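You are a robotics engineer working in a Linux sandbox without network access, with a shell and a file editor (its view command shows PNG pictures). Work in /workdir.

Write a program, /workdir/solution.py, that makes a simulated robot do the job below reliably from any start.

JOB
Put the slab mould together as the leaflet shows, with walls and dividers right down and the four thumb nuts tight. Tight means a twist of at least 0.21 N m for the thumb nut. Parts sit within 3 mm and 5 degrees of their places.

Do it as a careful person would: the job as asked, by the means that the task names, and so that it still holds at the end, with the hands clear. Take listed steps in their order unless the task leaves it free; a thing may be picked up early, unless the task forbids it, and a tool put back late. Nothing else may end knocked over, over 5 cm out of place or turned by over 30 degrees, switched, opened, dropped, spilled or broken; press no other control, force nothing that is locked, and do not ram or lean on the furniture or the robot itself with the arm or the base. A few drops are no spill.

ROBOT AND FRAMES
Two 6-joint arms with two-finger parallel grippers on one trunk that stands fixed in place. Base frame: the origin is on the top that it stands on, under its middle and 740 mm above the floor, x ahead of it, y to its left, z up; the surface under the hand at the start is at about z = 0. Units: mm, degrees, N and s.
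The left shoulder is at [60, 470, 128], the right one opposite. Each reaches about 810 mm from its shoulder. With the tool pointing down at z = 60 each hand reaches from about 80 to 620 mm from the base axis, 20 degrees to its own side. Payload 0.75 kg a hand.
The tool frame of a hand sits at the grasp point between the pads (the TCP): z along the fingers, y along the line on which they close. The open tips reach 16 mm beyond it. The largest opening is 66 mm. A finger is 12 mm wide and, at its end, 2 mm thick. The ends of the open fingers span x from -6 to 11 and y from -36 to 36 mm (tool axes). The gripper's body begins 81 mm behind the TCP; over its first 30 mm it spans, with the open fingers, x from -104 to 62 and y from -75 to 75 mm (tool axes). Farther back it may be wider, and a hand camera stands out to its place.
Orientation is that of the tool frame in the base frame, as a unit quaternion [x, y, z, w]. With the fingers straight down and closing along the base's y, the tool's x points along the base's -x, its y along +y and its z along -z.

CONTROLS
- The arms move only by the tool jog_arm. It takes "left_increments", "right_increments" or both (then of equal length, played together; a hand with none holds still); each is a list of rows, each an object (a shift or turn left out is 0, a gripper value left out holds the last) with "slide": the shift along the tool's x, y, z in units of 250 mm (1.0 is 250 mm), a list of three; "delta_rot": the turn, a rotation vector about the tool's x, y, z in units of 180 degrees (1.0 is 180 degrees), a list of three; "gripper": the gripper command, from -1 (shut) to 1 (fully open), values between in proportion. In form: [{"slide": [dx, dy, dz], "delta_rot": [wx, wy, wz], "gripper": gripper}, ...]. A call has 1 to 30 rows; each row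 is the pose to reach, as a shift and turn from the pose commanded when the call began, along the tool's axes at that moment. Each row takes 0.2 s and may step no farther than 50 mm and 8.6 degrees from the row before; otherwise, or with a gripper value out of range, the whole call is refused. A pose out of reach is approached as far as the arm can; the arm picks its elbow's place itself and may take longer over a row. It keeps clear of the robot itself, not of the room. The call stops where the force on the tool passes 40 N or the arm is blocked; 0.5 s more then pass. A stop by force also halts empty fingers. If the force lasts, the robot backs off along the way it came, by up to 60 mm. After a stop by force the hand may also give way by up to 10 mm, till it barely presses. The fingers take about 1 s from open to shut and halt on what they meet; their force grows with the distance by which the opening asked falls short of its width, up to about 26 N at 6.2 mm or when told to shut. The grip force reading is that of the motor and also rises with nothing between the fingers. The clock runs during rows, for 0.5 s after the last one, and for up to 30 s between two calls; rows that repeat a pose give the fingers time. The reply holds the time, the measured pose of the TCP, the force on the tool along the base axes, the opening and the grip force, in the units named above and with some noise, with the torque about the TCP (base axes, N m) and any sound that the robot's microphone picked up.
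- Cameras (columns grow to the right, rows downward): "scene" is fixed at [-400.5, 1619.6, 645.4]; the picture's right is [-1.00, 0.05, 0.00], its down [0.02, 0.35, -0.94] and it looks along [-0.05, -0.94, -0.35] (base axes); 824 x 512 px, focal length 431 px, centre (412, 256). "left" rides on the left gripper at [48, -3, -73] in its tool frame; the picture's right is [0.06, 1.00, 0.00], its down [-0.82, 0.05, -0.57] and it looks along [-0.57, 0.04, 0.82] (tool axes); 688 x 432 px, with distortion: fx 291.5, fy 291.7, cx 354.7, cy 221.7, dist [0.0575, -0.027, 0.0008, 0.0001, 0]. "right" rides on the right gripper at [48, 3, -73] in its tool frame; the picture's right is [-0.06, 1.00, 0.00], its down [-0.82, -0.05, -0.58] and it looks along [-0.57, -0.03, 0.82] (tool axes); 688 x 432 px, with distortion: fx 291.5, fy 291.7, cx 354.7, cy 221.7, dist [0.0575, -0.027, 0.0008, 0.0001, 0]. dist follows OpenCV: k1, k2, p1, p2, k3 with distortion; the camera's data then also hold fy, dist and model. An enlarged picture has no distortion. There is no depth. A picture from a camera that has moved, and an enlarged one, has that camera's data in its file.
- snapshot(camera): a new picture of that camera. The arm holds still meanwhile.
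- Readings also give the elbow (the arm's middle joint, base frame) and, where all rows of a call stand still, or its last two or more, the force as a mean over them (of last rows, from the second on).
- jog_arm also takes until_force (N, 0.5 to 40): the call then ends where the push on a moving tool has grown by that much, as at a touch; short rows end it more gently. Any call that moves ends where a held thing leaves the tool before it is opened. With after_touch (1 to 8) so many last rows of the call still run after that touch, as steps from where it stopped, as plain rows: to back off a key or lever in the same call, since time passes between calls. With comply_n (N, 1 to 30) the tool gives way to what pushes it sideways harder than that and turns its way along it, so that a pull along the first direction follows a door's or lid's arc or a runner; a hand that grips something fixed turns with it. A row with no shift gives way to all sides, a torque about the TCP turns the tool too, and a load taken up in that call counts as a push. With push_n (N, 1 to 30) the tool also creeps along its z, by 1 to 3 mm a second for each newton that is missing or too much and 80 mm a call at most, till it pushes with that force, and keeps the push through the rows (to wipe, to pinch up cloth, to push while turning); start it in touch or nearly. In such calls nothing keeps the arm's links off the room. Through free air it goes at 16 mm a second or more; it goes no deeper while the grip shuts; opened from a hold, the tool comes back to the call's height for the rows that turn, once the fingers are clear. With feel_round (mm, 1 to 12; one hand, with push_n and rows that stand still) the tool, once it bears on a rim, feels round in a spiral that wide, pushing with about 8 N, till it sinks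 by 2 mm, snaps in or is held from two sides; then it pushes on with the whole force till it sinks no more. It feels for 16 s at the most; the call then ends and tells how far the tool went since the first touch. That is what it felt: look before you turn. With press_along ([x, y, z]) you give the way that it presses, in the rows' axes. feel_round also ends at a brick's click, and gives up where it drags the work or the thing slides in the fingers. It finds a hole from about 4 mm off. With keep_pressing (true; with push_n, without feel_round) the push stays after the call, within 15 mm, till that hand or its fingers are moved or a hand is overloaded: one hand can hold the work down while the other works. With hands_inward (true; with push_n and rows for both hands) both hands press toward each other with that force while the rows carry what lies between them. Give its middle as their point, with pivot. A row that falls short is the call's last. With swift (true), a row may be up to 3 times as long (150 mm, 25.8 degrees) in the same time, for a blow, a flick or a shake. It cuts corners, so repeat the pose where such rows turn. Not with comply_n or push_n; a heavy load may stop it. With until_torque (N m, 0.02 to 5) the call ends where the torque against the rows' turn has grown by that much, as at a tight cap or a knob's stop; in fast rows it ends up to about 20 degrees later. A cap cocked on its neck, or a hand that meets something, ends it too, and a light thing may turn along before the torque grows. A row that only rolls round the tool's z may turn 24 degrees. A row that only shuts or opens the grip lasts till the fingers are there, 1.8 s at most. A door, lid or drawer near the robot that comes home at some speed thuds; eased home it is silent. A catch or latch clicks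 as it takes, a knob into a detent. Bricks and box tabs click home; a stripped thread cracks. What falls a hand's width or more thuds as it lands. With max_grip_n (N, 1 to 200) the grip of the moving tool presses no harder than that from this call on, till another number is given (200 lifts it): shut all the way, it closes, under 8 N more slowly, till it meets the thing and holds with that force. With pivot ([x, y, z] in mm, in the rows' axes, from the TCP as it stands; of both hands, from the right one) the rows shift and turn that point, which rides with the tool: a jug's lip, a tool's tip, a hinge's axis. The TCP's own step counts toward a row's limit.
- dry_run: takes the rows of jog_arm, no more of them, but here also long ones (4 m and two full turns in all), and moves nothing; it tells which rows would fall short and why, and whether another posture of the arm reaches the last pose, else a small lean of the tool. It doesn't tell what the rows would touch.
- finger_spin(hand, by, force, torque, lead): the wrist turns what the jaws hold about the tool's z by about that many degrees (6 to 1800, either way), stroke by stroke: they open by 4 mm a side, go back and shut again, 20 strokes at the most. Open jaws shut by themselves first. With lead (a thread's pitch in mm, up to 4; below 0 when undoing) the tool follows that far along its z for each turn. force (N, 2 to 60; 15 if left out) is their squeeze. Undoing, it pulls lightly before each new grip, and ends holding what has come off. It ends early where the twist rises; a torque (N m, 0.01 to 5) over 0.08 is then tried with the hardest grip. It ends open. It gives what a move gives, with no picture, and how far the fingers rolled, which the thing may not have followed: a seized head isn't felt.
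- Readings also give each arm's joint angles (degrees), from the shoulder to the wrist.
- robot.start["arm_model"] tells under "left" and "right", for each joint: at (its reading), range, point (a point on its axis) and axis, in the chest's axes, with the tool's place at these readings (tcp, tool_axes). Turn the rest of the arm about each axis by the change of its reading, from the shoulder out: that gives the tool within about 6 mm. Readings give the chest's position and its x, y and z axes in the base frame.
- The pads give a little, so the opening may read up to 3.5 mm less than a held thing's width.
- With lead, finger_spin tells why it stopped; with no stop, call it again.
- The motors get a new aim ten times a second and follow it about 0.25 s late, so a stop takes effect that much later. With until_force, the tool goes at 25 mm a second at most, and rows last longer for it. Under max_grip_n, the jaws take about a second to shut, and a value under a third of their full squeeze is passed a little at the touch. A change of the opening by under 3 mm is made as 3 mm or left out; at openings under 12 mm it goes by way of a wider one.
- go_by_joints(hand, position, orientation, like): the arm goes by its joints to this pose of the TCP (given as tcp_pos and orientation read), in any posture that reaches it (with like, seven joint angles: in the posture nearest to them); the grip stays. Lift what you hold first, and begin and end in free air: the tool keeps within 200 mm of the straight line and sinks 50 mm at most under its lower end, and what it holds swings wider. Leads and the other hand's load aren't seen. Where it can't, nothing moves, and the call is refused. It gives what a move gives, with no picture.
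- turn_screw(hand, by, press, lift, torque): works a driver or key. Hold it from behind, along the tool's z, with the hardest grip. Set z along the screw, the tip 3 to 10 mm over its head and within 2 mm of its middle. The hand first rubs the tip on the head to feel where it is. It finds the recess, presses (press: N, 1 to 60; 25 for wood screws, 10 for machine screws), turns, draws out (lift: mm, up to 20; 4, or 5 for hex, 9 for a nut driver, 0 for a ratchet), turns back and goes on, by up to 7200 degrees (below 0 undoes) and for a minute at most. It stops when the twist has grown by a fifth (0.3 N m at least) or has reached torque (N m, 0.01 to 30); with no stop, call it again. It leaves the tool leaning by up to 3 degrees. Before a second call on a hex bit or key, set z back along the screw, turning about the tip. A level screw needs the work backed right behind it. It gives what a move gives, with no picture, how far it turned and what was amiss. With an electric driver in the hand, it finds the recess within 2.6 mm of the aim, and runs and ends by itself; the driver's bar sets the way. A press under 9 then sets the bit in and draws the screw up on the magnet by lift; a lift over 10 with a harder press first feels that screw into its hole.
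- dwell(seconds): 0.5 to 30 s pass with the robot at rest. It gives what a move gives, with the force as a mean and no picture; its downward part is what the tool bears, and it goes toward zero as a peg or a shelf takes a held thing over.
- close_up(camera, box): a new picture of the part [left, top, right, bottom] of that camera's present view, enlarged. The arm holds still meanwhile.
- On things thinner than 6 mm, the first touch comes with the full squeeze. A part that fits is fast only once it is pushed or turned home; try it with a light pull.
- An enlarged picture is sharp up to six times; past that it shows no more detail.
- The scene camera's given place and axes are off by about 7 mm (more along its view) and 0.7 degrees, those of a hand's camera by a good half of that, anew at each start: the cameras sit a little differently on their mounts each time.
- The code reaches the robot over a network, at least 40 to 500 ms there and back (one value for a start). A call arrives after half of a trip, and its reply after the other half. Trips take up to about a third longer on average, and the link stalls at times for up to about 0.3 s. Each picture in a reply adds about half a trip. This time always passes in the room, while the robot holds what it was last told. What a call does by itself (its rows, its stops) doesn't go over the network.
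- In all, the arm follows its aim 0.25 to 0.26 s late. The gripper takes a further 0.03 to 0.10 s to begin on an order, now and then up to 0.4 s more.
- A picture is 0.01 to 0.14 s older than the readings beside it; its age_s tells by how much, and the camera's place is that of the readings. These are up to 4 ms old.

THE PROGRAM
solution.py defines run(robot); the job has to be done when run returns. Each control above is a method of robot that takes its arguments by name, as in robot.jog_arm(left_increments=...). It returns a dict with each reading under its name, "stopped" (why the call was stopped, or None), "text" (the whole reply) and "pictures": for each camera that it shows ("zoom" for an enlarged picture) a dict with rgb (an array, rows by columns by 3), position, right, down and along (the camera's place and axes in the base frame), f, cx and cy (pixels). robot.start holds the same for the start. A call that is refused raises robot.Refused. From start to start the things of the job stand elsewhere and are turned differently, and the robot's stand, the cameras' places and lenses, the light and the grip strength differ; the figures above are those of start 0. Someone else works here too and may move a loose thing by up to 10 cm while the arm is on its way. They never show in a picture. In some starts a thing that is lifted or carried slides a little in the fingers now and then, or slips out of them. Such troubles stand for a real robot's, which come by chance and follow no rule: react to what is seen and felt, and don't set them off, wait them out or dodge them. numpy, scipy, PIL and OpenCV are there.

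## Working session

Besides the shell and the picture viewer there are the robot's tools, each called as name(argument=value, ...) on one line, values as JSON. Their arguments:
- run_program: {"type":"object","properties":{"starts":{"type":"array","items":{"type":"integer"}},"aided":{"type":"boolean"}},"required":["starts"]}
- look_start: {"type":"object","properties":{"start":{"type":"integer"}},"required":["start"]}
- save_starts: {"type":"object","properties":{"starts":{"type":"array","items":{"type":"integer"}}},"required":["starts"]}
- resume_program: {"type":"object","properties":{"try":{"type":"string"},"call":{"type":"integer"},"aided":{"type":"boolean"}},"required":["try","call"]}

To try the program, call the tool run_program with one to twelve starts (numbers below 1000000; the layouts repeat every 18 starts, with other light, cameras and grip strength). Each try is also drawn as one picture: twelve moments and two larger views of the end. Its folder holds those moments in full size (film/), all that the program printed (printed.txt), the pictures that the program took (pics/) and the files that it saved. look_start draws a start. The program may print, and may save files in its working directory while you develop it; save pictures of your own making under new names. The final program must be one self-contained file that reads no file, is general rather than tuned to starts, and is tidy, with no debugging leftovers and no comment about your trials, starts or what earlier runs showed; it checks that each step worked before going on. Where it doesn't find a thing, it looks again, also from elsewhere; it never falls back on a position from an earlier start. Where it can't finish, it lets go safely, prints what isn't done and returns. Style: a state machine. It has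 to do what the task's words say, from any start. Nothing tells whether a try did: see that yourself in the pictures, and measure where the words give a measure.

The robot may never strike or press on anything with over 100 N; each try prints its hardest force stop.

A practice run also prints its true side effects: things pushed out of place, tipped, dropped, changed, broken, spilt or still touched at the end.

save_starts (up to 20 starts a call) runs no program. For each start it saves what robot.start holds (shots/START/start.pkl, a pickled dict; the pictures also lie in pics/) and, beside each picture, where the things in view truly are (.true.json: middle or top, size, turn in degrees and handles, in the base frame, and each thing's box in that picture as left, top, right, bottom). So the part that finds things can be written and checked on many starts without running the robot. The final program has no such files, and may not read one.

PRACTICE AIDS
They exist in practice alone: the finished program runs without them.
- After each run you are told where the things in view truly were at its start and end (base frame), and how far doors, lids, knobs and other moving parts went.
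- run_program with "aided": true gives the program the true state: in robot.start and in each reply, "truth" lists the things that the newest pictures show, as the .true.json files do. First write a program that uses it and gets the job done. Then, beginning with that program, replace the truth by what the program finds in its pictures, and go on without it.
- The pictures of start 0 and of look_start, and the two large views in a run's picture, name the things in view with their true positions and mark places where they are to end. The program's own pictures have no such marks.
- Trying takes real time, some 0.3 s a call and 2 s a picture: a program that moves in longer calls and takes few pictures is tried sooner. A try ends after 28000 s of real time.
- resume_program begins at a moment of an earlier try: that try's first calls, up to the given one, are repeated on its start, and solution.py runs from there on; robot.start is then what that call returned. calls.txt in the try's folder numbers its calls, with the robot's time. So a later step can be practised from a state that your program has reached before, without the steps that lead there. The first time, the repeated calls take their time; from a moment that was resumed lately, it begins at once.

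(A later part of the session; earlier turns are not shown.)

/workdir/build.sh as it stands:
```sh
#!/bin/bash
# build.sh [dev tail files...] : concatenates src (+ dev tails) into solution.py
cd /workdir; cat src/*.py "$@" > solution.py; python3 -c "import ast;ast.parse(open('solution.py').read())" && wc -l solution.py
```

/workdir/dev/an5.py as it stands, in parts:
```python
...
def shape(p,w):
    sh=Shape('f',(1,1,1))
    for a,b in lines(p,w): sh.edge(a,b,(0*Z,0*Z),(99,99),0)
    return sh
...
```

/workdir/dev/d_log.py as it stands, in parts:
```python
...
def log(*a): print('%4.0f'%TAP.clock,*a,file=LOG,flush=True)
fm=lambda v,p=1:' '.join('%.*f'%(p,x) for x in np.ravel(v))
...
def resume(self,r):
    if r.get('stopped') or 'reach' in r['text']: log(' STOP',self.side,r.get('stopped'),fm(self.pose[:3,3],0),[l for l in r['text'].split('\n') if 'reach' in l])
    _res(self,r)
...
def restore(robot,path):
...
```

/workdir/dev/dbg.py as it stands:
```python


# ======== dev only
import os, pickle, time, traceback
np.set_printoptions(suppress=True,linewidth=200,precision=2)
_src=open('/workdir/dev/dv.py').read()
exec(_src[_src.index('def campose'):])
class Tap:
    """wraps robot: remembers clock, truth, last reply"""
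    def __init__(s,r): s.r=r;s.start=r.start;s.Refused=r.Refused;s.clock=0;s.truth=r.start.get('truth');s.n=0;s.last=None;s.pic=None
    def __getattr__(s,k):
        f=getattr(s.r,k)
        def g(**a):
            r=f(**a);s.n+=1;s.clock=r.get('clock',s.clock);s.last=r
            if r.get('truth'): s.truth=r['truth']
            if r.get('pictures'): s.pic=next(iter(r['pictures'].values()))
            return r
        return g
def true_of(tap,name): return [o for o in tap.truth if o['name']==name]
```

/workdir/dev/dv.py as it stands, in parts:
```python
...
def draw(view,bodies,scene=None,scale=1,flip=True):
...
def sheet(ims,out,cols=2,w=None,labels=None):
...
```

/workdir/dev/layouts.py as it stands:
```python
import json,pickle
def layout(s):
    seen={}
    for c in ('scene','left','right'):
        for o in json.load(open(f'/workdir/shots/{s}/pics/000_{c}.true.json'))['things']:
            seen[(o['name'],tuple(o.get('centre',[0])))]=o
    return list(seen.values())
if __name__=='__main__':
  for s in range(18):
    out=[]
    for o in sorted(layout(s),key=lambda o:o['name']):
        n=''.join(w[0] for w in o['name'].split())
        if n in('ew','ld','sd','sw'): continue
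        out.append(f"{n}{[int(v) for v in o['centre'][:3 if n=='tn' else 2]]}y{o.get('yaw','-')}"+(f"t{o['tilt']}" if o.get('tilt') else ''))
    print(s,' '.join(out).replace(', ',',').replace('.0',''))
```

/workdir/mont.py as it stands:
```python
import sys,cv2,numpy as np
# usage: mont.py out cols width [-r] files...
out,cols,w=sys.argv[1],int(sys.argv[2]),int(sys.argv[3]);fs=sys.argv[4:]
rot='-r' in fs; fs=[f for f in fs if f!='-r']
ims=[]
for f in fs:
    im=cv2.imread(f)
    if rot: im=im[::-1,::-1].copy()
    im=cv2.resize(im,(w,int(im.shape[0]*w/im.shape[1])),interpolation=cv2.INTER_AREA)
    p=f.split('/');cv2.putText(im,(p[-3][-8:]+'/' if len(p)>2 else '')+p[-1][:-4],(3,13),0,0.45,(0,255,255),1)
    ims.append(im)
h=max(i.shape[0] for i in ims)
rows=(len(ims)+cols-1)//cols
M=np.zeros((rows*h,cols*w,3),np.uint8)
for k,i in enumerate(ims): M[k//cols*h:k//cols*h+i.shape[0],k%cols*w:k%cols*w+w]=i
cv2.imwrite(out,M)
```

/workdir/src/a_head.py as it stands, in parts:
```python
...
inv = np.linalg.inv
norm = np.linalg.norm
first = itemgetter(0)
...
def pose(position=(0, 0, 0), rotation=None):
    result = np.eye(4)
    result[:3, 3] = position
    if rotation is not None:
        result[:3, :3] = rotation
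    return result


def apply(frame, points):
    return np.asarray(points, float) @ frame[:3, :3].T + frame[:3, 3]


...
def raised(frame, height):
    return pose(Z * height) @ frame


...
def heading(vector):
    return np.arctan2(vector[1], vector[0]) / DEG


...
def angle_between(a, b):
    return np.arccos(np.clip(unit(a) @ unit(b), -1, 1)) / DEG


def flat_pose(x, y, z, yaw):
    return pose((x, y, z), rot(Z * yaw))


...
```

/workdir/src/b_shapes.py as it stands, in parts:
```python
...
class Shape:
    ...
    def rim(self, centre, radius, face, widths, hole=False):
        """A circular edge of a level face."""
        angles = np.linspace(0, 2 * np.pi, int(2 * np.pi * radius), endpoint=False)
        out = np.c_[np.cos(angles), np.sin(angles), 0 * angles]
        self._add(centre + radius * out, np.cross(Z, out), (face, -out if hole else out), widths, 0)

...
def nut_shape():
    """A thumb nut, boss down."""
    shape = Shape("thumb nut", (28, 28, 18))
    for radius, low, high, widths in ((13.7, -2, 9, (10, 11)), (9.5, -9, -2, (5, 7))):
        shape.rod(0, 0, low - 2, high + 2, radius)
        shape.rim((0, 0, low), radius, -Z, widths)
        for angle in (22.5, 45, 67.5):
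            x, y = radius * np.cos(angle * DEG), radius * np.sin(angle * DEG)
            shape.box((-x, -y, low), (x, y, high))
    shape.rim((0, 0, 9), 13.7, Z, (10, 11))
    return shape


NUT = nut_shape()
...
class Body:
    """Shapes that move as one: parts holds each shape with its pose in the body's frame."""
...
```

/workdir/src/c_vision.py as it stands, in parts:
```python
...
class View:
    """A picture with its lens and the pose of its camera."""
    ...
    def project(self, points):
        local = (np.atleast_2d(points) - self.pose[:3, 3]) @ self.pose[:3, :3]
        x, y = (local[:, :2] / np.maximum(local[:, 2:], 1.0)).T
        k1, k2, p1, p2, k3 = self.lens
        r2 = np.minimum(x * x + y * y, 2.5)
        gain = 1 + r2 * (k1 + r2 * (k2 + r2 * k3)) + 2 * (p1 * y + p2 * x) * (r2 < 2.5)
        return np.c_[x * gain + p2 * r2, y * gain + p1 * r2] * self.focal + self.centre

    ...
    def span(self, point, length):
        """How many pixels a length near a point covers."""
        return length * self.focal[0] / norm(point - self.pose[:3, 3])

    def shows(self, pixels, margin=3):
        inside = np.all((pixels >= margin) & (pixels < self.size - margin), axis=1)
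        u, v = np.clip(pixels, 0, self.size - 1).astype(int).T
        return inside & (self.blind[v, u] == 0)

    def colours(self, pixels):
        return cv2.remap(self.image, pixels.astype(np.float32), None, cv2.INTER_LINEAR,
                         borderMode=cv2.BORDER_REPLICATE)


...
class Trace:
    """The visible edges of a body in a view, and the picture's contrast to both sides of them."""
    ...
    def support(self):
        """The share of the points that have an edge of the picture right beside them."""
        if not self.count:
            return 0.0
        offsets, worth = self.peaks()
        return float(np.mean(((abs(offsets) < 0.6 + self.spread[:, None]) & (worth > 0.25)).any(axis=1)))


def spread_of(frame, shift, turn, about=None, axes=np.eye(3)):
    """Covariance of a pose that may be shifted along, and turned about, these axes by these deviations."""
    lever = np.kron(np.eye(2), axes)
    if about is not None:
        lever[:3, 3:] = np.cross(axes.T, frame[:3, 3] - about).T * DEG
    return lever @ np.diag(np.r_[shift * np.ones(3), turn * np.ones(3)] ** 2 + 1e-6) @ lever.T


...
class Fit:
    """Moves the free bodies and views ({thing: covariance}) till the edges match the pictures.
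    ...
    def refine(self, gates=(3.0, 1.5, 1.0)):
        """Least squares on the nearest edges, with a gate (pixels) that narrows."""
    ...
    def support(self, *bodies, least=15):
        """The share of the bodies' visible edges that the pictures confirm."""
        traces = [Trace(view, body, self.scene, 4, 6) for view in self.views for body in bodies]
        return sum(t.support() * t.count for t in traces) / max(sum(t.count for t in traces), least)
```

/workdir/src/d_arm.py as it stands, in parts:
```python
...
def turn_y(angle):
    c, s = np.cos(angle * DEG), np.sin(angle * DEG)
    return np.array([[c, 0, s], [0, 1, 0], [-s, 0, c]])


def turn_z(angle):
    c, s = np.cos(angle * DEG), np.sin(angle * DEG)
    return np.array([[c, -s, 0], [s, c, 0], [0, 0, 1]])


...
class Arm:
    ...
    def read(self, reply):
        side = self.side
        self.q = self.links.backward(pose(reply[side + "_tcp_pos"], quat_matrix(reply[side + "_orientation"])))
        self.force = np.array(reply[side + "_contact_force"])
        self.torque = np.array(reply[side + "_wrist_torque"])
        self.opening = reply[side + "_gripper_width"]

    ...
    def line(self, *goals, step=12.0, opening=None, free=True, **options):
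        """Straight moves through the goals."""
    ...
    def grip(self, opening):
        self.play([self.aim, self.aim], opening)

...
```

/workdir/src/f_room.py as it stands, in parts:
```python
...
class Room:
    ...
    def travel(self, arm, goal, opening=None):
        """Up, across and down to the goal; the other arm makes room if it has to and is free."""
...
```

```bash
cd /workdir/runs/014_start0 && ls film; tail -5 calls.txt; python3 ../../mont.py ../../v/a.png 3 600 002_699_o.jpg 004_707_o.jpg spin0.jpg $(ls film/*.png film/*.jpg 2>/dev/null | tail -3)
```

```text
00_655s.png
01_655s.png
02_693s.png
03_693s.png
04_693s.png
05_693s.png
06_765s.png
07_765s.png
08_765s.png
09_765s.png
10_767s.png
11_767s.png
365 707.0 s jog_arm
366 707.7 s close_up
367 765.0 s finger_spin
368 765.4 s close_up
369 767.3 s jog_arm
```

View /workdir/v/a.png

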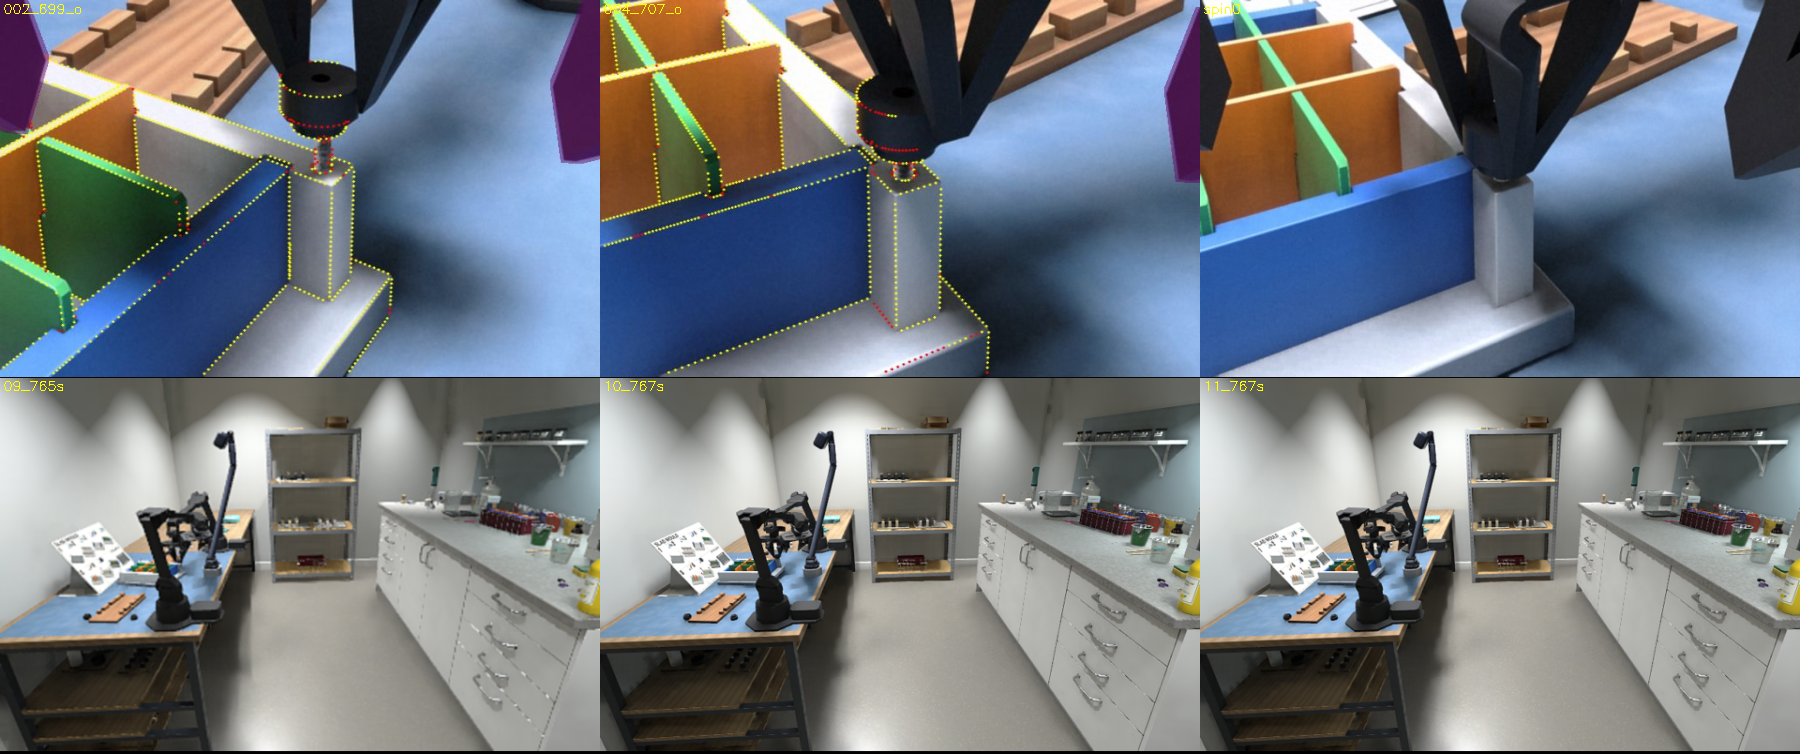

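```bash
cd /workdir && cat > dev/p_nut2.py <<'E'
def run(robot):
    job=restore(robot,'/workdir/runs/012_start0/state_337.pkl');room=job.room;M=job.mould
    w,arm=room.arms
    for a in room.arms: a.resume(TAP.dwell(seconds=.5))
    room.travel(w,w.park)
    def say(r):
        arm.resume(r);t=TAP.clock
        n=[o for o in (r.get('truth') or []) if o['name']=='thumb nut' and o['centre'][2]>60]
        log('q7',r['right_joint angles'][6],'tcp',fm(apply(inv(M.pose)@arm.pose,Z*14)),'F',r['right_contact_force'],'T',r['right_wrist_torque'],'w',r['right_gripper_width'],r['right_grasp_force'],{k:v for k,v in r.items() if k in('fingers rolled','strokes','stopped')},[l for l in r['text'].split('\n') if not l.startswith(('left','right','chest','clock','fingers','strokes'))],[(o['centre'],o['yaw']) for o in n])
    say(TAP.dwell(seconds=.5))
    for by in (45,90,180,360,720,1800,1800):
        r=TAP.finger_spin(hand=arm.side,by=by,torque=0.3,lead=1.0);say(r)
        TAP.snapshot(camera='right');log('   ',[(o['centre'],o['yaw']) for o in TAP.truth if o['name']=='thumb nut' and o['centre'][2]>60])
        if r['stopped']: break
    arm.grip(45)
    arm.load=None;arm.line(raised(arm.pose,40))
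E
./build.sh dev/dbg.py dev/d_log.py dev/p_nut2.py
```

```text
1803 solution.py
```

resume_program(try="014_start0", call=366, aided=true)

```text
start 0: the program crashed; ended at 775 s after 13 calls; force stops 0; side effects: none; picture: runs/015_start0/film.png
truly, at the start (base frame, mm): mould base middle [304.0, 51.0, 41.0], turned 166.0 degrees; side wall middle [331.0, 419.0, 37.0], turned 174.0 degrees; end wall middle [326.0, 368.0, 37.0], turned 174.0 degrees; long divider middle [321.0, 324.0, 43.0], turned 174.0 degrees; short divider middle [317.0, 285.0, 43.0], turned 174.0 degrees; side wall middle [330.0, -262.0, 37.0], turned 0.0 degrees; end wall middle [330.0, -211.0, 37.0], turned 0.0 degrees; long divider middle [330.0, -167.0, 43.0], turned 0.0 degrees; short divider middle [330.0, -127.0, 43.0], turned 0.0 degrees; thumb nut middle [226.0, 464.0, 9.0], turned 49.0 degrees; thumb nut middle [296.0, -316.0, 21.0], turned 90.0 degrees; thumb nut middle [413.0, 456.0, 14.0], turned 82.0 degrees; thumb nut middle [360.0, -330.0, 21.0], turned -160.0 degrees; plate stand middle [330.0, -218.0, 13.0], turned -90.0 degrees; plate stand middle [326.0, 375.0, 13.0], turned -96.0 degrees; slab mould leaflet middle [594.0, 16.0, 133.0], turned -88.0 degrees
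truly, at the end (base frame, mm): mould base middle [303.0, 48.0, 41.0], turned 167.0 degrees; side wall middle [319.0, 123.0, 45.0], turned 167.0 degrees; end wall middle [404.0, 26.0, 45.0], turned 77.0 degrees; long divider middle [308.0, 71.0, 51.0], turned -13.0 degrees; short divider middle [335.0, 41.0, 51.0], turned 78.0 degrees; side wall middle [287.0, -26.0, 45.0], turned -13.0 degrees; end wall middle [202.0, 72.0, 45.0], turned -102.0 degrees; long divider middle [298.0, 26.0, 51.0], turned 167.0 degrees; short divider middle [271.0, 56.0, 51.0], turned 78.0 degrees; thumb nut middle [226.0, 464.0, 9.0], turned 49.0 degrees; thumb nut middle [170.0, 1.0, 84.0], turned -47.0 degrees; thumb nut middle [413.0, 456.0, 14.0], turned 82.0 degrees; thumb nut middle [360.0, -330.0, 21.0], turned -160.0 degrees; plate stand middle [326.0, 375.0, 13.0], turned -96.0 degrees; plate stand middle [330.0, -218.0, 13.0], turned -90.0 degrees; slab mould leaflet middle [594.0, 16.0, 133.0], turned -88.0 degrees
Traceback (most recent call last):
  File "solution.py", line 1803, in run
    arm.load=None;arm.line(raised(arm.pose,40))
                  ~~~~~~~~^^^^^^^^^^^^^^^^^^^^^
  File "solution.py", line 705, in line
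    raise Trouble(f"a pose is out of the {self.side} arm's reach")
<run_path>.Trouble: a pose is out of the right arm's reach
```

```bash
cd /workdir/runs/015_start0 && cut -c1-500 log.txt
```

```text
 719 q7 -0.9 tcp 119.7 79.7 85.1 F [-0.9, -4.3, 3.2] T [0.1, 0.04, 0.0] w 26.3 26.1 {'stopped': None} [] [([170.0, 6.0, 85.0], 147.0)]
 725 q7 43.7 tcp 122.3 78.3 84.6 F [-2.0, -6.3, 0.5] T [0.21, -0.16, 0.01] w 41.4 0.1 {'stopped': None, 'fingers rolled': 45.0, 'strokes': 1} [] [([170.0, 6.0, 85.0], 103.0)]
 725     [([170.0, 6.0, 85.0], 103.0)]
 734 q7 133.9 tcp 121.3 77.0 83.2 F [-1.4, -8.9, -0.1] T [0.27, -0.16, 0.03] w 41.4 0.1 {'stopped': None, 'fingers rolled': 90.0, 'strokes': 2} [] [([170.0, 2.0, 85.0], 16.0)]
 734     [([170.0, 2.0, 85.0], 16.0)]
 772  STOP right the arm has no room for the strokes 169 4 97 []
 772 q7 175.1 tcp 118.3 77.4 79.8 F [2.4, 10.6, 4.4] T [-0.38, -0.13, 0.09] w 26.6 14.6 {'stopped': 'the arm has no room for the strokes', 'fingers rolled': 64.0, 'strokes': 4} ['stopped: the arm has no room for the strokes'] [([170.0, 1.0, 84.0], -47.0)]
 772     [([170.0, 1.0, 84.0], -47.0)]
```

```bash
cd /workdir
python3 - <<'E'
s=open('src/b_shapes.py').read()
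s=s.replace("""    shape.rim((0, 0, 9), 13.7, Z, (10, 11))
""","""    shape.rim((0, 0, 9), 13.7, Z, (10, 11))
    shape.rim((0, 0, 9), 3.2, Z, (10, 9), hole=True)
    shape.rim((0, 0, -9), 4.3, -Z, (5, 9), hole=True)
""")
open('src/b_shapes.py','w').write(s)
E
cat > dev/t_nut.py <<'E'
exec(open('/workdir/dev/dv.py').read())
def mk(k):
    v=View(k['pic'],k['pose']);v.blind=k['blind'];return v
def dark_spots(view, centre, span):
    grid = np.arange(-span, span + 1, 2.0)
    points = np.stack(np.broadcast_arrays(centre[0] + grid[:, None], centre[1] + grid, 15.0), axis=2)
    pixels = view.project(points.reshape(-1, 3))
    shown = view.shows(pixels).reshape(len(grid), -1)
    level = np.log(view.colours(pixels.reshape(len(grid), -1, 2)).max(axis=2) + 10)
    disc = lambda size: cv2.getStructuringElement(cv2.MORPH_ELLIPSE, (size, size))
    level[~shown] = 0
    depth = cv2.morphologyEx(level, cv2.MORPH_BLACKHAT, disc(25)) * shown
    depth = cv2.GaussianBlur(cv2.morphologyEx(depth, cv2.MORPH_OPEN, disc(9)), (0, 0), 3.5)
    peaks = (depth == cv2.dilate(depth, disc(15))) & (depth > 0.1)
    return sorted(zip(depth[peaks], points[peaks]), key=first, reverse=True),level,depth
if __name__=='__main__':
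    K=pickle.load(open('dev/keep013.pkl','rb'));ims=[]
    for k in K[:10]:
        v=mk(k);sg=1 if k['side']=='left' else -1;c=(338,478) if sg>0 else (334,-323)
        sp,l,d=dark_spots(v,c,200)
        print(k['name'],[(round(float(s),2),p[:2].astype(int).tolist()) for s,p in sp])
        ims+=[cv2.cvtColor(np.clip((l-3)*95,0,255).astype(np.uint8),8),cv2.cvtColor(np.clip(d*255,0,255).astype(np.uint8),8)]
    sheet(ims,'v/a.png',cols=8)
E
python3 dev/t_nut.py
```

```text
left0 [(0.62, [412, 458]), (0.21, [334, 504]), (0.18, [440, 518]), (0.17, [350, 446]), (0.14, [268, 492]), (0.11, [354, 296]), (0.1, [270, 432]), (0.1, [362, 346])]
left1 [(0.52, [232, 456]), (0.51, [408, 450]), (0.24, [138, 472]), (0.17, [428, 678]), (0.14, [378, 420]), (0.11, [424, 598])]
left2 [(1.04, [406, 464]), (0.33, [226, 470]), (0.32, [362, 534]), (0.27, [372, 404]), (0.24, [366, 356]), (0.15, [270, 416]), (0.13, [356, 314]), (0.12, [496, 608])]
leftz0 [(0.35, [226, 470]), (0.18, [272, 418])]
leftz1 [(0.88, [410, 462]), (0.25, [368, 400]), (0.2, [366, 358])]
right0 [(0.51, [366, -331]), (0.46, [300, -317]), (0.31, [296, -407]), (0.13, [368, -195]), (0.13, [370, -163])]
right1 [(1.01, [298, -407]), (0.71, [366, -321]), (0.39, [304, -305]), (0.22, [368, -429]), (0.22, [134, -379]), (0.19, [406, -305]), (0.19, [326, -473]), (0.19, [328, -497]), (0.16, [264, -461]), (0.1, [252, -523])]
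right2 [(0.82, [364, -333]), (0.57, [304, -309]), (0.28, [380, -251]), (0.27, [534, -219]), (0.26, [376, -197]), (0.19, [378, -281]), (0.18, [372, -153]), (0.15, [262, -231]), (0.13, [482, -161])]
rightz0 [(0.89, [360, -337]), (0.57, [304, -309]), (0.22, [378, -281]), (0.2, [286, -253]), (0.14, [262, -229])]
rightz1 [(0.85, [362, -335]), (0.56, [304, -311]), (0.31, [380, -251]), (0.22, [376, -197]), (0.17, [378, -281]), (0.13, [286, -253])]
```

View /workdir/v/a.png

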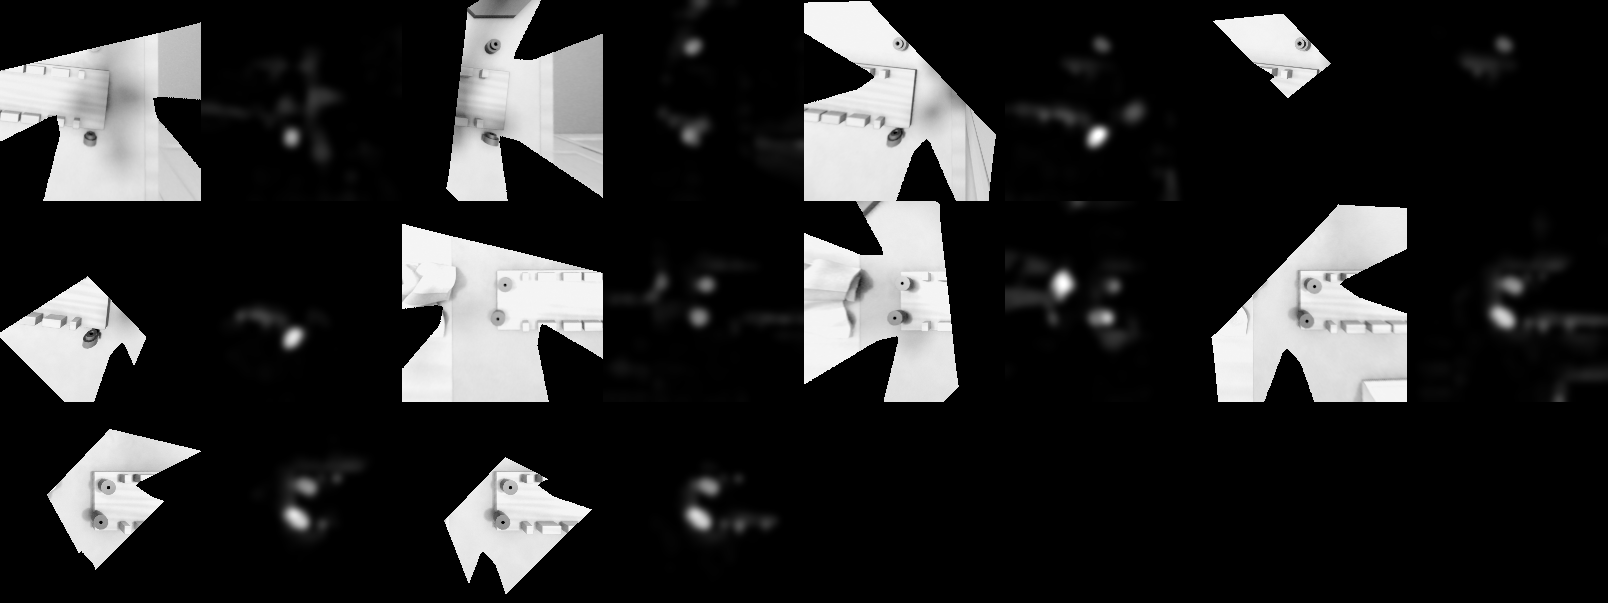

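```bash
cd /workdir && cat > src/j_nuts.py <<'E'


# ---------------------------------------------------------------------------- finding the nuts

def nut_axes(tilt, yaw):
    """The axes of a nut whose flat face is tilted from the top toward this heading."""
    return turn_z(yaw) @ turn_y(tilt)


NUT_ATTITUDES = [nut_axes(tilt, yaw) for tilt, step in ((0, 360), (20, 45), (42, 20), (58, 15), (74, 15), (90, 12),
                                                         (180, 360)) for yaw in range(0, 360, step)]


def disc(size):
    return cv2.getStructuringElement(cv2.MORPH_ELLIPSE, (size, size))


def dark_spots(view, centre, span):
    """The points on the table that are darker than what lies round them, the darkest first."""
    grid = np.arange(-span, span + 1, 2.0)
    points = np.stack(np.broadcast_arrays(centre[0] + grid[:, None], centre[1] + grid, 15.0), axis=2)
    pixels = view.project(points.reshape(-1, 3))
    shown = view.shows(pixels).reshape(len(grid), -1)
    level = np.log(view.colours(pixels.reshape(len(grid), -1, 2)).max(axis=2) + 10) * shown
    depth = cv2.morphologyEx(level, cv2.MORPH_BLACKHAT, disc(25)) * shown
    depth = cv2.GaussianBlur(cv2.morphologyEx(depth, cv2.MORPH_OPEN, disc(9)), (0, 0), 3.5)
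    peaks = (depth == cv2.dilate(depth, disc(15))) & (depth > 0.15)
    return points[peaks][np.argsort(-depth[peaks])]


class EdgeMaps:
    """A picture's edges near a point, sorted by their direction, for trying many outlines on them."""

    DIRECTIONS = 12

    def __init__(self, view, point, reach):
        self.view, self.reach = view, int(view.span(point, reach) * 1.3) + 2
        half = self.reach + int(view.span(point, 34))
        self.corner = np.round(view.project(point)[0]) - half
        grid = np.moveaxis(np.mgrid[:2 * half, :2 * half][::-1], 0, 2) + self.corner
        image, shown = view.colours(grid), view.shows(grid.reshape(-1, 2)).reshape(2 * half, -1)
        slopes = np.stack([cv2.Sobel(image, cv2.CV_32F, dx, 1 - dx) / 8 for dx in (1, 0)], axis=3)
        slopes /= np.sqrt(image.mean(axis=2) / 128 + 0.1)[..., None, None]
        self.maps = []
        for angle in np.arange(self.DIRECTIONS) * np.pi / self.DIRECTIONS:
            u, v = np.float32([np.cos(angle), np.sin(angle)])
            across, along = (norm(slopes[..., 0] * a + slopes[..., 1] * b, axis=2) for a, b in ((u, v), (-v, u)))
            beside = [cv2.warpAffine(across, np.array([[1, 0, s * u], [0, 1, s * v]]), across.shape) for s in (1, -1)]
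            strength = np.maximum(across - 1.5 * along, 0) * (across >= np.maximum(*beside))
            worth = cv2.GaussianBlur(cv2.dilate(strength ** 2 / (strength ** 2 + 16), disc(3)), (0, 0), 0.7)
            self.maps.append((worth - 0.3) * shown)

    def scores(self, nut, points):
        """How well the nut's edges match when it is shifted to each of these points."""
        trace, reach = Trace(self.view, nut, [nut], 1, 3), self.reach
        if not trace.count:
            return np.zeros(len(points))
        kinds = np.round(np.arctan2(*trace.normals.T[::-1]) / np.pi * self.DIRECTIONS).astype(int) % self.DIRECTIONS
        starts = np.clip(np.round(trace.pixels - self.corner).astype(int) - reach, 0, len(self.maps[0]) - 2 * reach - 1)
        total = sum(self.maps[kind][v:v + 2 * reach + 1, u:u + 2 * reach + 1] for kind, (u, v) in zip(kinds, starts))
        shifts = self.view.project(points) - self.view.project(nut.pose[:3, 3]) + reach
        u, v = np.clip(np.round(shifts), 0, 2 * reach).astype(int).T
        return cv2.dilate(total, disc(5))[v, u]
E
cat > dev/t_nut.py <<'E'
exec(open('/workdir/dev/dv.py').read())
def mk(k):
    v=View(k['pic'],k['pose']);v.blind=k['blind'];return v
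def rank(views,centre,reach):
    maps=[EdgeMaps(v,centre,reach) for v in views];g=np.arange(-reach,reach+.1,1.0)
    pts=np.array([(centre[0]+x,centre[1]+y,z) for x in g for y in g for z in np.arange(8,27,1.5)])
    out=[]
    for R in NUT_ATTITUDES:
        n=Body(pose(centre,R),NUT);s=sum(m.scores(n,pts) for m in maps);out.append((s.max(),pose(pts[s.argmax()],R)))
    return sorted(out,key=first,reverse=True)
desc=lambda T:'%s t%.0f h%.0f'%(T[:3,3].round(0).astype(int).tolist(),angle_between(T[:3,2],Z),heading(T[:3,2]))
if __name__=='__main__':
    K=pickle.load(open('dev/keep013.pkl','rb'));ims=[]
    for k in K[:10]:
        v=mk(k);sg=1 if k['side']=='left' else -1;c=(338,478) if sg>0 else (334,-323)
        for sp in dark_spots(v,c,200)[:3]:
            t=time.time();r=rank([v],sp,14);n=Body(r[0][1],NUT);f=Fit([v],[n],{n:spread_of(n.pose,1.5,6)}).refine((2,1.5,1))
            print(k['name'],'%.0f'%r[0][0],desc(r[0][1]),'| %.0f'%r[1][0],desc(r[1][1]),'| sup %.2f'%f.support(n),desc(n.pose),'%.1fs'%(time.time()-t))
E
python3 dev/t_nut.py
```

```text
left0 20 [403, 457, 26] t90 h0 | 19 [403, 456, 26] t90 h-12 | sup 0.68 [405, 457, 27] t90 h-2 0.1s
left0 3 [326, 499, 23] t90 h84 | 3 [331, 497, 24] t90 h96 | sup 0.38 [326, 500, 23] t84 h85 0.1s
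left0 -1 [431, 514, 26] t42 h-160 | -2 [435, 515, 26] t58 h-165 | sup 0.28 [431, 514, 26] t42 h-158 0.1s
left1 30 [224, 464, 8] t180 h0 | 21 [225, 463, 8] t42 h-60 | sup 0.88 [225, 464, 8] t179 h145 0.2s
left1 26 [406, 447, 26] t90 h-12 | 15 [405, 447, 26] t90 h0 | sup 0.58 [407, 447, 26] t89 h-11 0.2s
left1 5 [134, 472, 8] t42 h180 | 1 [124, 480, 26] t90 h-132 | sup 0.53 [135, 472, 7] t44 h180 0.2s
left2 25 [398, 466, 26] t90 h0 | 24 [398, 467, 26] t42 h140 | sup 0.57 [398, 467, 26] t94 h0 0.2s
left2 49 [223, 464, 8] t180 h0 | 24 [224, 468, 8] t0 h0 | sup 0.79 [224, 465, 9] t179 h-112 0.2s
left2 -3 [353, 535, 26] t42 h160 | -4 [358, 534, 26] t74 h165 | sup 0.24 [352, 536, 25] t42 h159 0.2s
leftz0 64 [224, 465, 8] t180 h0 | 24 [225, 469, 8] t20 h90 | sup 0.65 [224, 466, 10] t179 h-125 0.4s
leftz0 14 [278, 417, 24] t58 h-105 | 12 [276, 410, 23] t74 h0 | sup 0.49 [278, 417, 24] t57 h-100 0.3s
leftz1 41 [400, 466, 26] t90 h0 | 38 [399, 467, 26] t90 h-12 | sup 0.42 [400, 466, 24] t89 h-4 0.3s
leftz1 9 [368, 396, 26] t58 h-15 | 3 [367, 409, 26] t58 h-105 | sup 0.61 [367, 396, 27] t54 h-9 0.3s
leftz1 14 [361, 347, 26] t58 h-15 | 13 [369, 372, 11] t42 h-100 | sup 0.54 [362, 348, 27] t52 h-13 0.3s
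right0 21 [358, -329, 26] t0 h0 | 20 [359, -329, 26] t20 h-90 | sup 1.00 [360, -330, 27] t3 h-25 0.1s
right0 18 [296, -319, 23] t0 h0 | 17 [298, -320, 24] t20 h135 | sup 0.96 [297, -317, 23] t3 h32 0.1s
right0 6 [294, -405, 23] t58 h-105 | 6 [290, -416, 24] t74 h-105 | sup 0.43 [294, -404, 23] t60 h-103 0.1s
right1 9 [312, -421, 16] t42 h-100 | 9 [311, -421, 8] t58 h-135 | sup 0.68 [312, -421, 15] t42 h-105 0.1s
right1 29 [361, -329, 23] t0 h0 | 23 [362, -330, 24] t42 h120 | sup 0.82 [362, -329, 23] t2 h-1 0.2s
right1 30 [297, -319, 17] t0 h0 | 19 [297, -319, 23] t180 h0 | sup 0.75 [299, -318, 18] t1 h-78 0.2s
right2 32 [358, -334, 26] t0 h0 | 20 [362, -331, 26] t180 h0 | sup 0.86 [359, -333, 26] t3 h24 0.2s
right2 28 [296, -321, 26] t0 h0 | 21 [299, -319, 26] t20 h180 | sup 0.98 [297, -320, 26] t3 h55 0.2s
right2 17 [373, -239, 26] t58 h0 | 11 [372, -240, 26] t58 h15 | sup 0.89 [374, -239, 27] t56 h2 0.1s
rightz0 55 [359, -333, 26] t0 h0 | 33 [361, -331, 26] t42 h-140 | sup 0.78 [360, -332, 25] t2 h45 0.2s
rightz0 27 [296, -320, 26] t0 h0 | 18 [298, -316, 26] t42 h-80 | sup 0.93 [298, -319, 24] t2 h52 0.3s
rightz0 11 [377, -278, 26] t90 h-36 | 10 [378, -280, 26] t90 h132 | sup 0.41 [379, -279, 26] t89 h-40 0.2s
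rightz1 64 [360, -333, 26] t0 h0 | 28 [363, -330, 26] t74 h-135 | sup 0.78 [361, -332, 24] t1 h31 0.3s
rightz1 18 [297, -321, 26] t0 h0 | 17 [300, -316, 26] t42 h-140 | sup 0.92 [298, -319, 25] t2 h56 0.3s
rightz1 27 [374, -239, 26] t58 h0 | 8 [390, -265, 8] t90 h-36 | sup 0.61 [374, -240, 27] t56 h1 0.2s
```

```bash
cd /workdir && cat > dev/t_nut2.py <<'E'
__name__='x';exec(open('/workdir/dev/t_nut.py').read())
K={k['name']:k for k in pickle.load(open('dev/keep013.pkl','rb'))};ims=[]
def crop(v,n,scale=None,size=300):
    s=size/v.span(n.pose[:3,3],50);im=draw(v,[n],scale=s,flip=False);c=((v.project(n.pose[:3,3])[0]+.5)*s)
    return cv2.getRectSubPix(im,(size,size),tuple(map(float,c)))[::-1,::-1].copy()
for names,c in ((('leftz1','left1'),(410,458,15)),(('leftz0','left1'),(228,466,15)),(('rightz0','right1'),(302,-310,15))):
    vs=[mk(K[n]) for n in names];r=rank(vs,np.array(c,float),14)
    for s,T in r[:3]: print(names,'%.0f'%s,desc(T))
    n=Body(r[0][1],NUT);f=Fit(vs,[n],{n:spread_of(n.pose,1.5,6),vs[1]:spread_of(vs[1].pose,1,.01)}).refine((3,2,1.5,1));print(' ->',desc(n.pose),f.support(n))
    ims+=[crop(v,n) for v in vs]
for nm in('above','round','held','up'):
    k=K[nm];v=mk(k);c=np.array([296,-316,21.]) if nm!='up' else apply(k['hand'],Z*14)
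    n=Body(pose(c),NUT);f=Fit([v],[n],{n:spread_of(n.pose,(3,3,.05),.1)}).run(20);print(nm,desc(n.pose),apply(inv(k['hand']),n.pose[:3,3]),f.support(n))
    ims.append(crop(v,n))
sheet(ims,'v/a.png',cols=5)
E
python3 dev/t_nut2.py
```

```text
('leftz1', 'left1') 75 [413, 456, 11] t90 h-12
('leftz1', 'left1') 63 [413, 457, 11] t90 h0
('leftz1', 'left1') 37 [421, 454, 10] t90 h168
 -> [413, 457, 12] t90 h-7 0.7214285714285714
('leftz0', 'left1') 114 [224, 465, 8] t180 h0
('leftz0', 'left1') 47 [225, 469, 8] t0 h0
('leftz0', 'left1') 21 [227, 466, 8] t58 h135
 -> [224, 466, 9] t179 h-120 0.697986577181208
('rightz0', 'right1') 64 [298, -317, 20] t0 h0
('rightz0', 'right1') 29 [303, -312, 8] t20 h-135
('rightz0', 'right1') 28 [300, -311, 18] t20 h-90
 -> [298, -317, 22] t1 h31 0.9
above [300, -316, 21] t0 h20 [-4.02 -3.11 64.66] 0.925
round [300, -316, 21] t0 h-175 [-4.54 -1.2  14.94] 0.7654320987654321
held [299, -315, 21] t0 h116 [-4.66 -0.3  14.3 ] 0.7457627118644068
up [298, -315, 113] t0 h-156 [-4.37 -0.23 14.02] 0.8135593220338984
```

View /workdir/v/a.png

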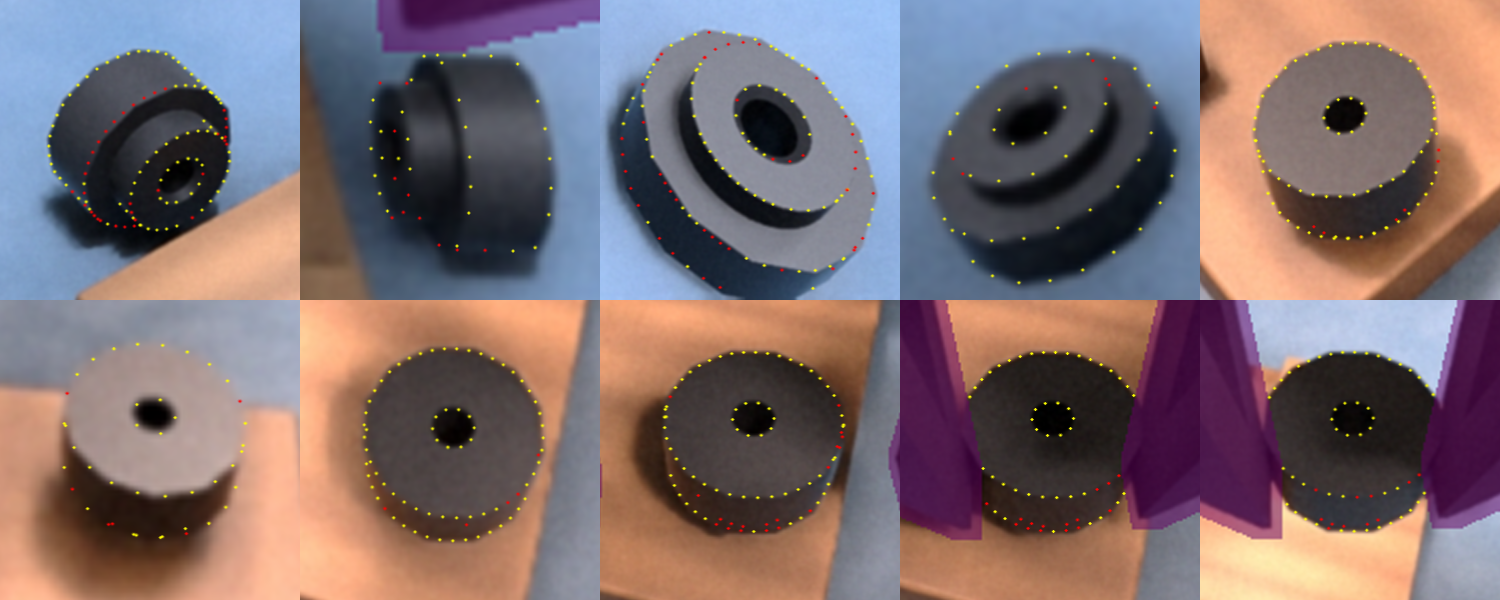

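```bash
cd /workdir && cat > dev/t_stand.py <<'E'
__name__='x';exec(open('/workdir/dev/t_nut.py').read())
K={k['name']:k for k in pickle.load(open('dev/keep013.pkl','rb'))};ims=[]
for nm,S in(('right0',flat_pose(330,-218,0,0)),('left0',flat_pose(326,375,0,174))):
  for z in (26,):
    v=mk(K[nm]);gx=np.arange(-80,80,.25);gy=np.arange(-135,135,.25)
    P=np.stack(np.broadcast_arrays(gx[:,None],gy,float(z)),2);im=v.colours(v.project(apply(S,P.reshape(-1,3))).reshape(len(gx),-1,2))[...,::-1].clip(0,255).astype(np.uint8).copy()
    for y in range(-130,131,10): cv2.line(im,(int((y+135)*4),300),(int((y+135)*4),340),(0,0,0),1);y%20 or cv2.putText(im,str(y),(int((y+135)*4)-12,295),0,.45,(0,0,0),1)
    for x in range(-70,71,10): cv2.line(im,(0,int((x+80)*4)),(40,int((x+80)*4)),(0,0,0),1);cv2.putText(im,str(x),(42,int((x+80)*4)+4),0,.45,(0,0,0),1)
    ims.append(im)
sheet(ims,'v/a.png',cols=1)
import json
for s in range(0,18):
    exec(open('dev/layouts.py').read().split("if __name__")[0]);L=layout(s)
    for st in [o for o in L if o['name']=='plate stand']:
        c=np.array(st['centre']);sg=np.sign(c[1]);S=flat_pose(*c[:2],0,st['yaw']+90+(180 if sg>0 else 0))
        print(s,[apply(inv(S),o['centre'])[:2].round().astype(int).tolist() for n in SH for o in L if o['name']==n and o['centre'][1]*sg>0],end=' ')
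    if s%2: print()
E
python3 dev/t_stand.py | tr -d ' ' | head -5
```

```text
0[[0,-44],[0,7],[0,51],[0,91]]0[[0,-44],[-1,7],[0,51],[0,90]]1[[0,-44],[0,7],[0,51],[0,91]]1[[0,-44],[1,7],[0,51],[1,91]]
2[[0,-44],[0,7],[0,51],[0,91]]2[[0,-44],[0,7],[-1,51],[0,91]]3[[-1,-44],[0,7],[0,51],[0,91]]3[[0,-44],[-1,7],[0,51],[0,91]]
4[[0,-44],[0,7],[0,51],[0,91]]4[[0,-44],[1,6],[0,50],[0,90]]5[[0,-44],[1,7],[0,51],[0,91]]5[[0,-44],[0,7],[-1,51],[-1,91]]
6[[0,-43],[0,7],[1,51],[0,92]]6[[1,-44],[0,7],[0,51],[-1,91]]7[[0,-44],[0,7],[0,51],[0,91]]7[[0,-44],[0,7],[0,50],[0,91]]
8[[0,-44],[0,7],[0,51],[0,91]]8[[0,-44],[-1,7],[-1,51],[-1,91]]9[[0,-43],[0,7],[-1,51],[0,91]]9[[0,-44],[0,7],[0,51],[0,90]]
```

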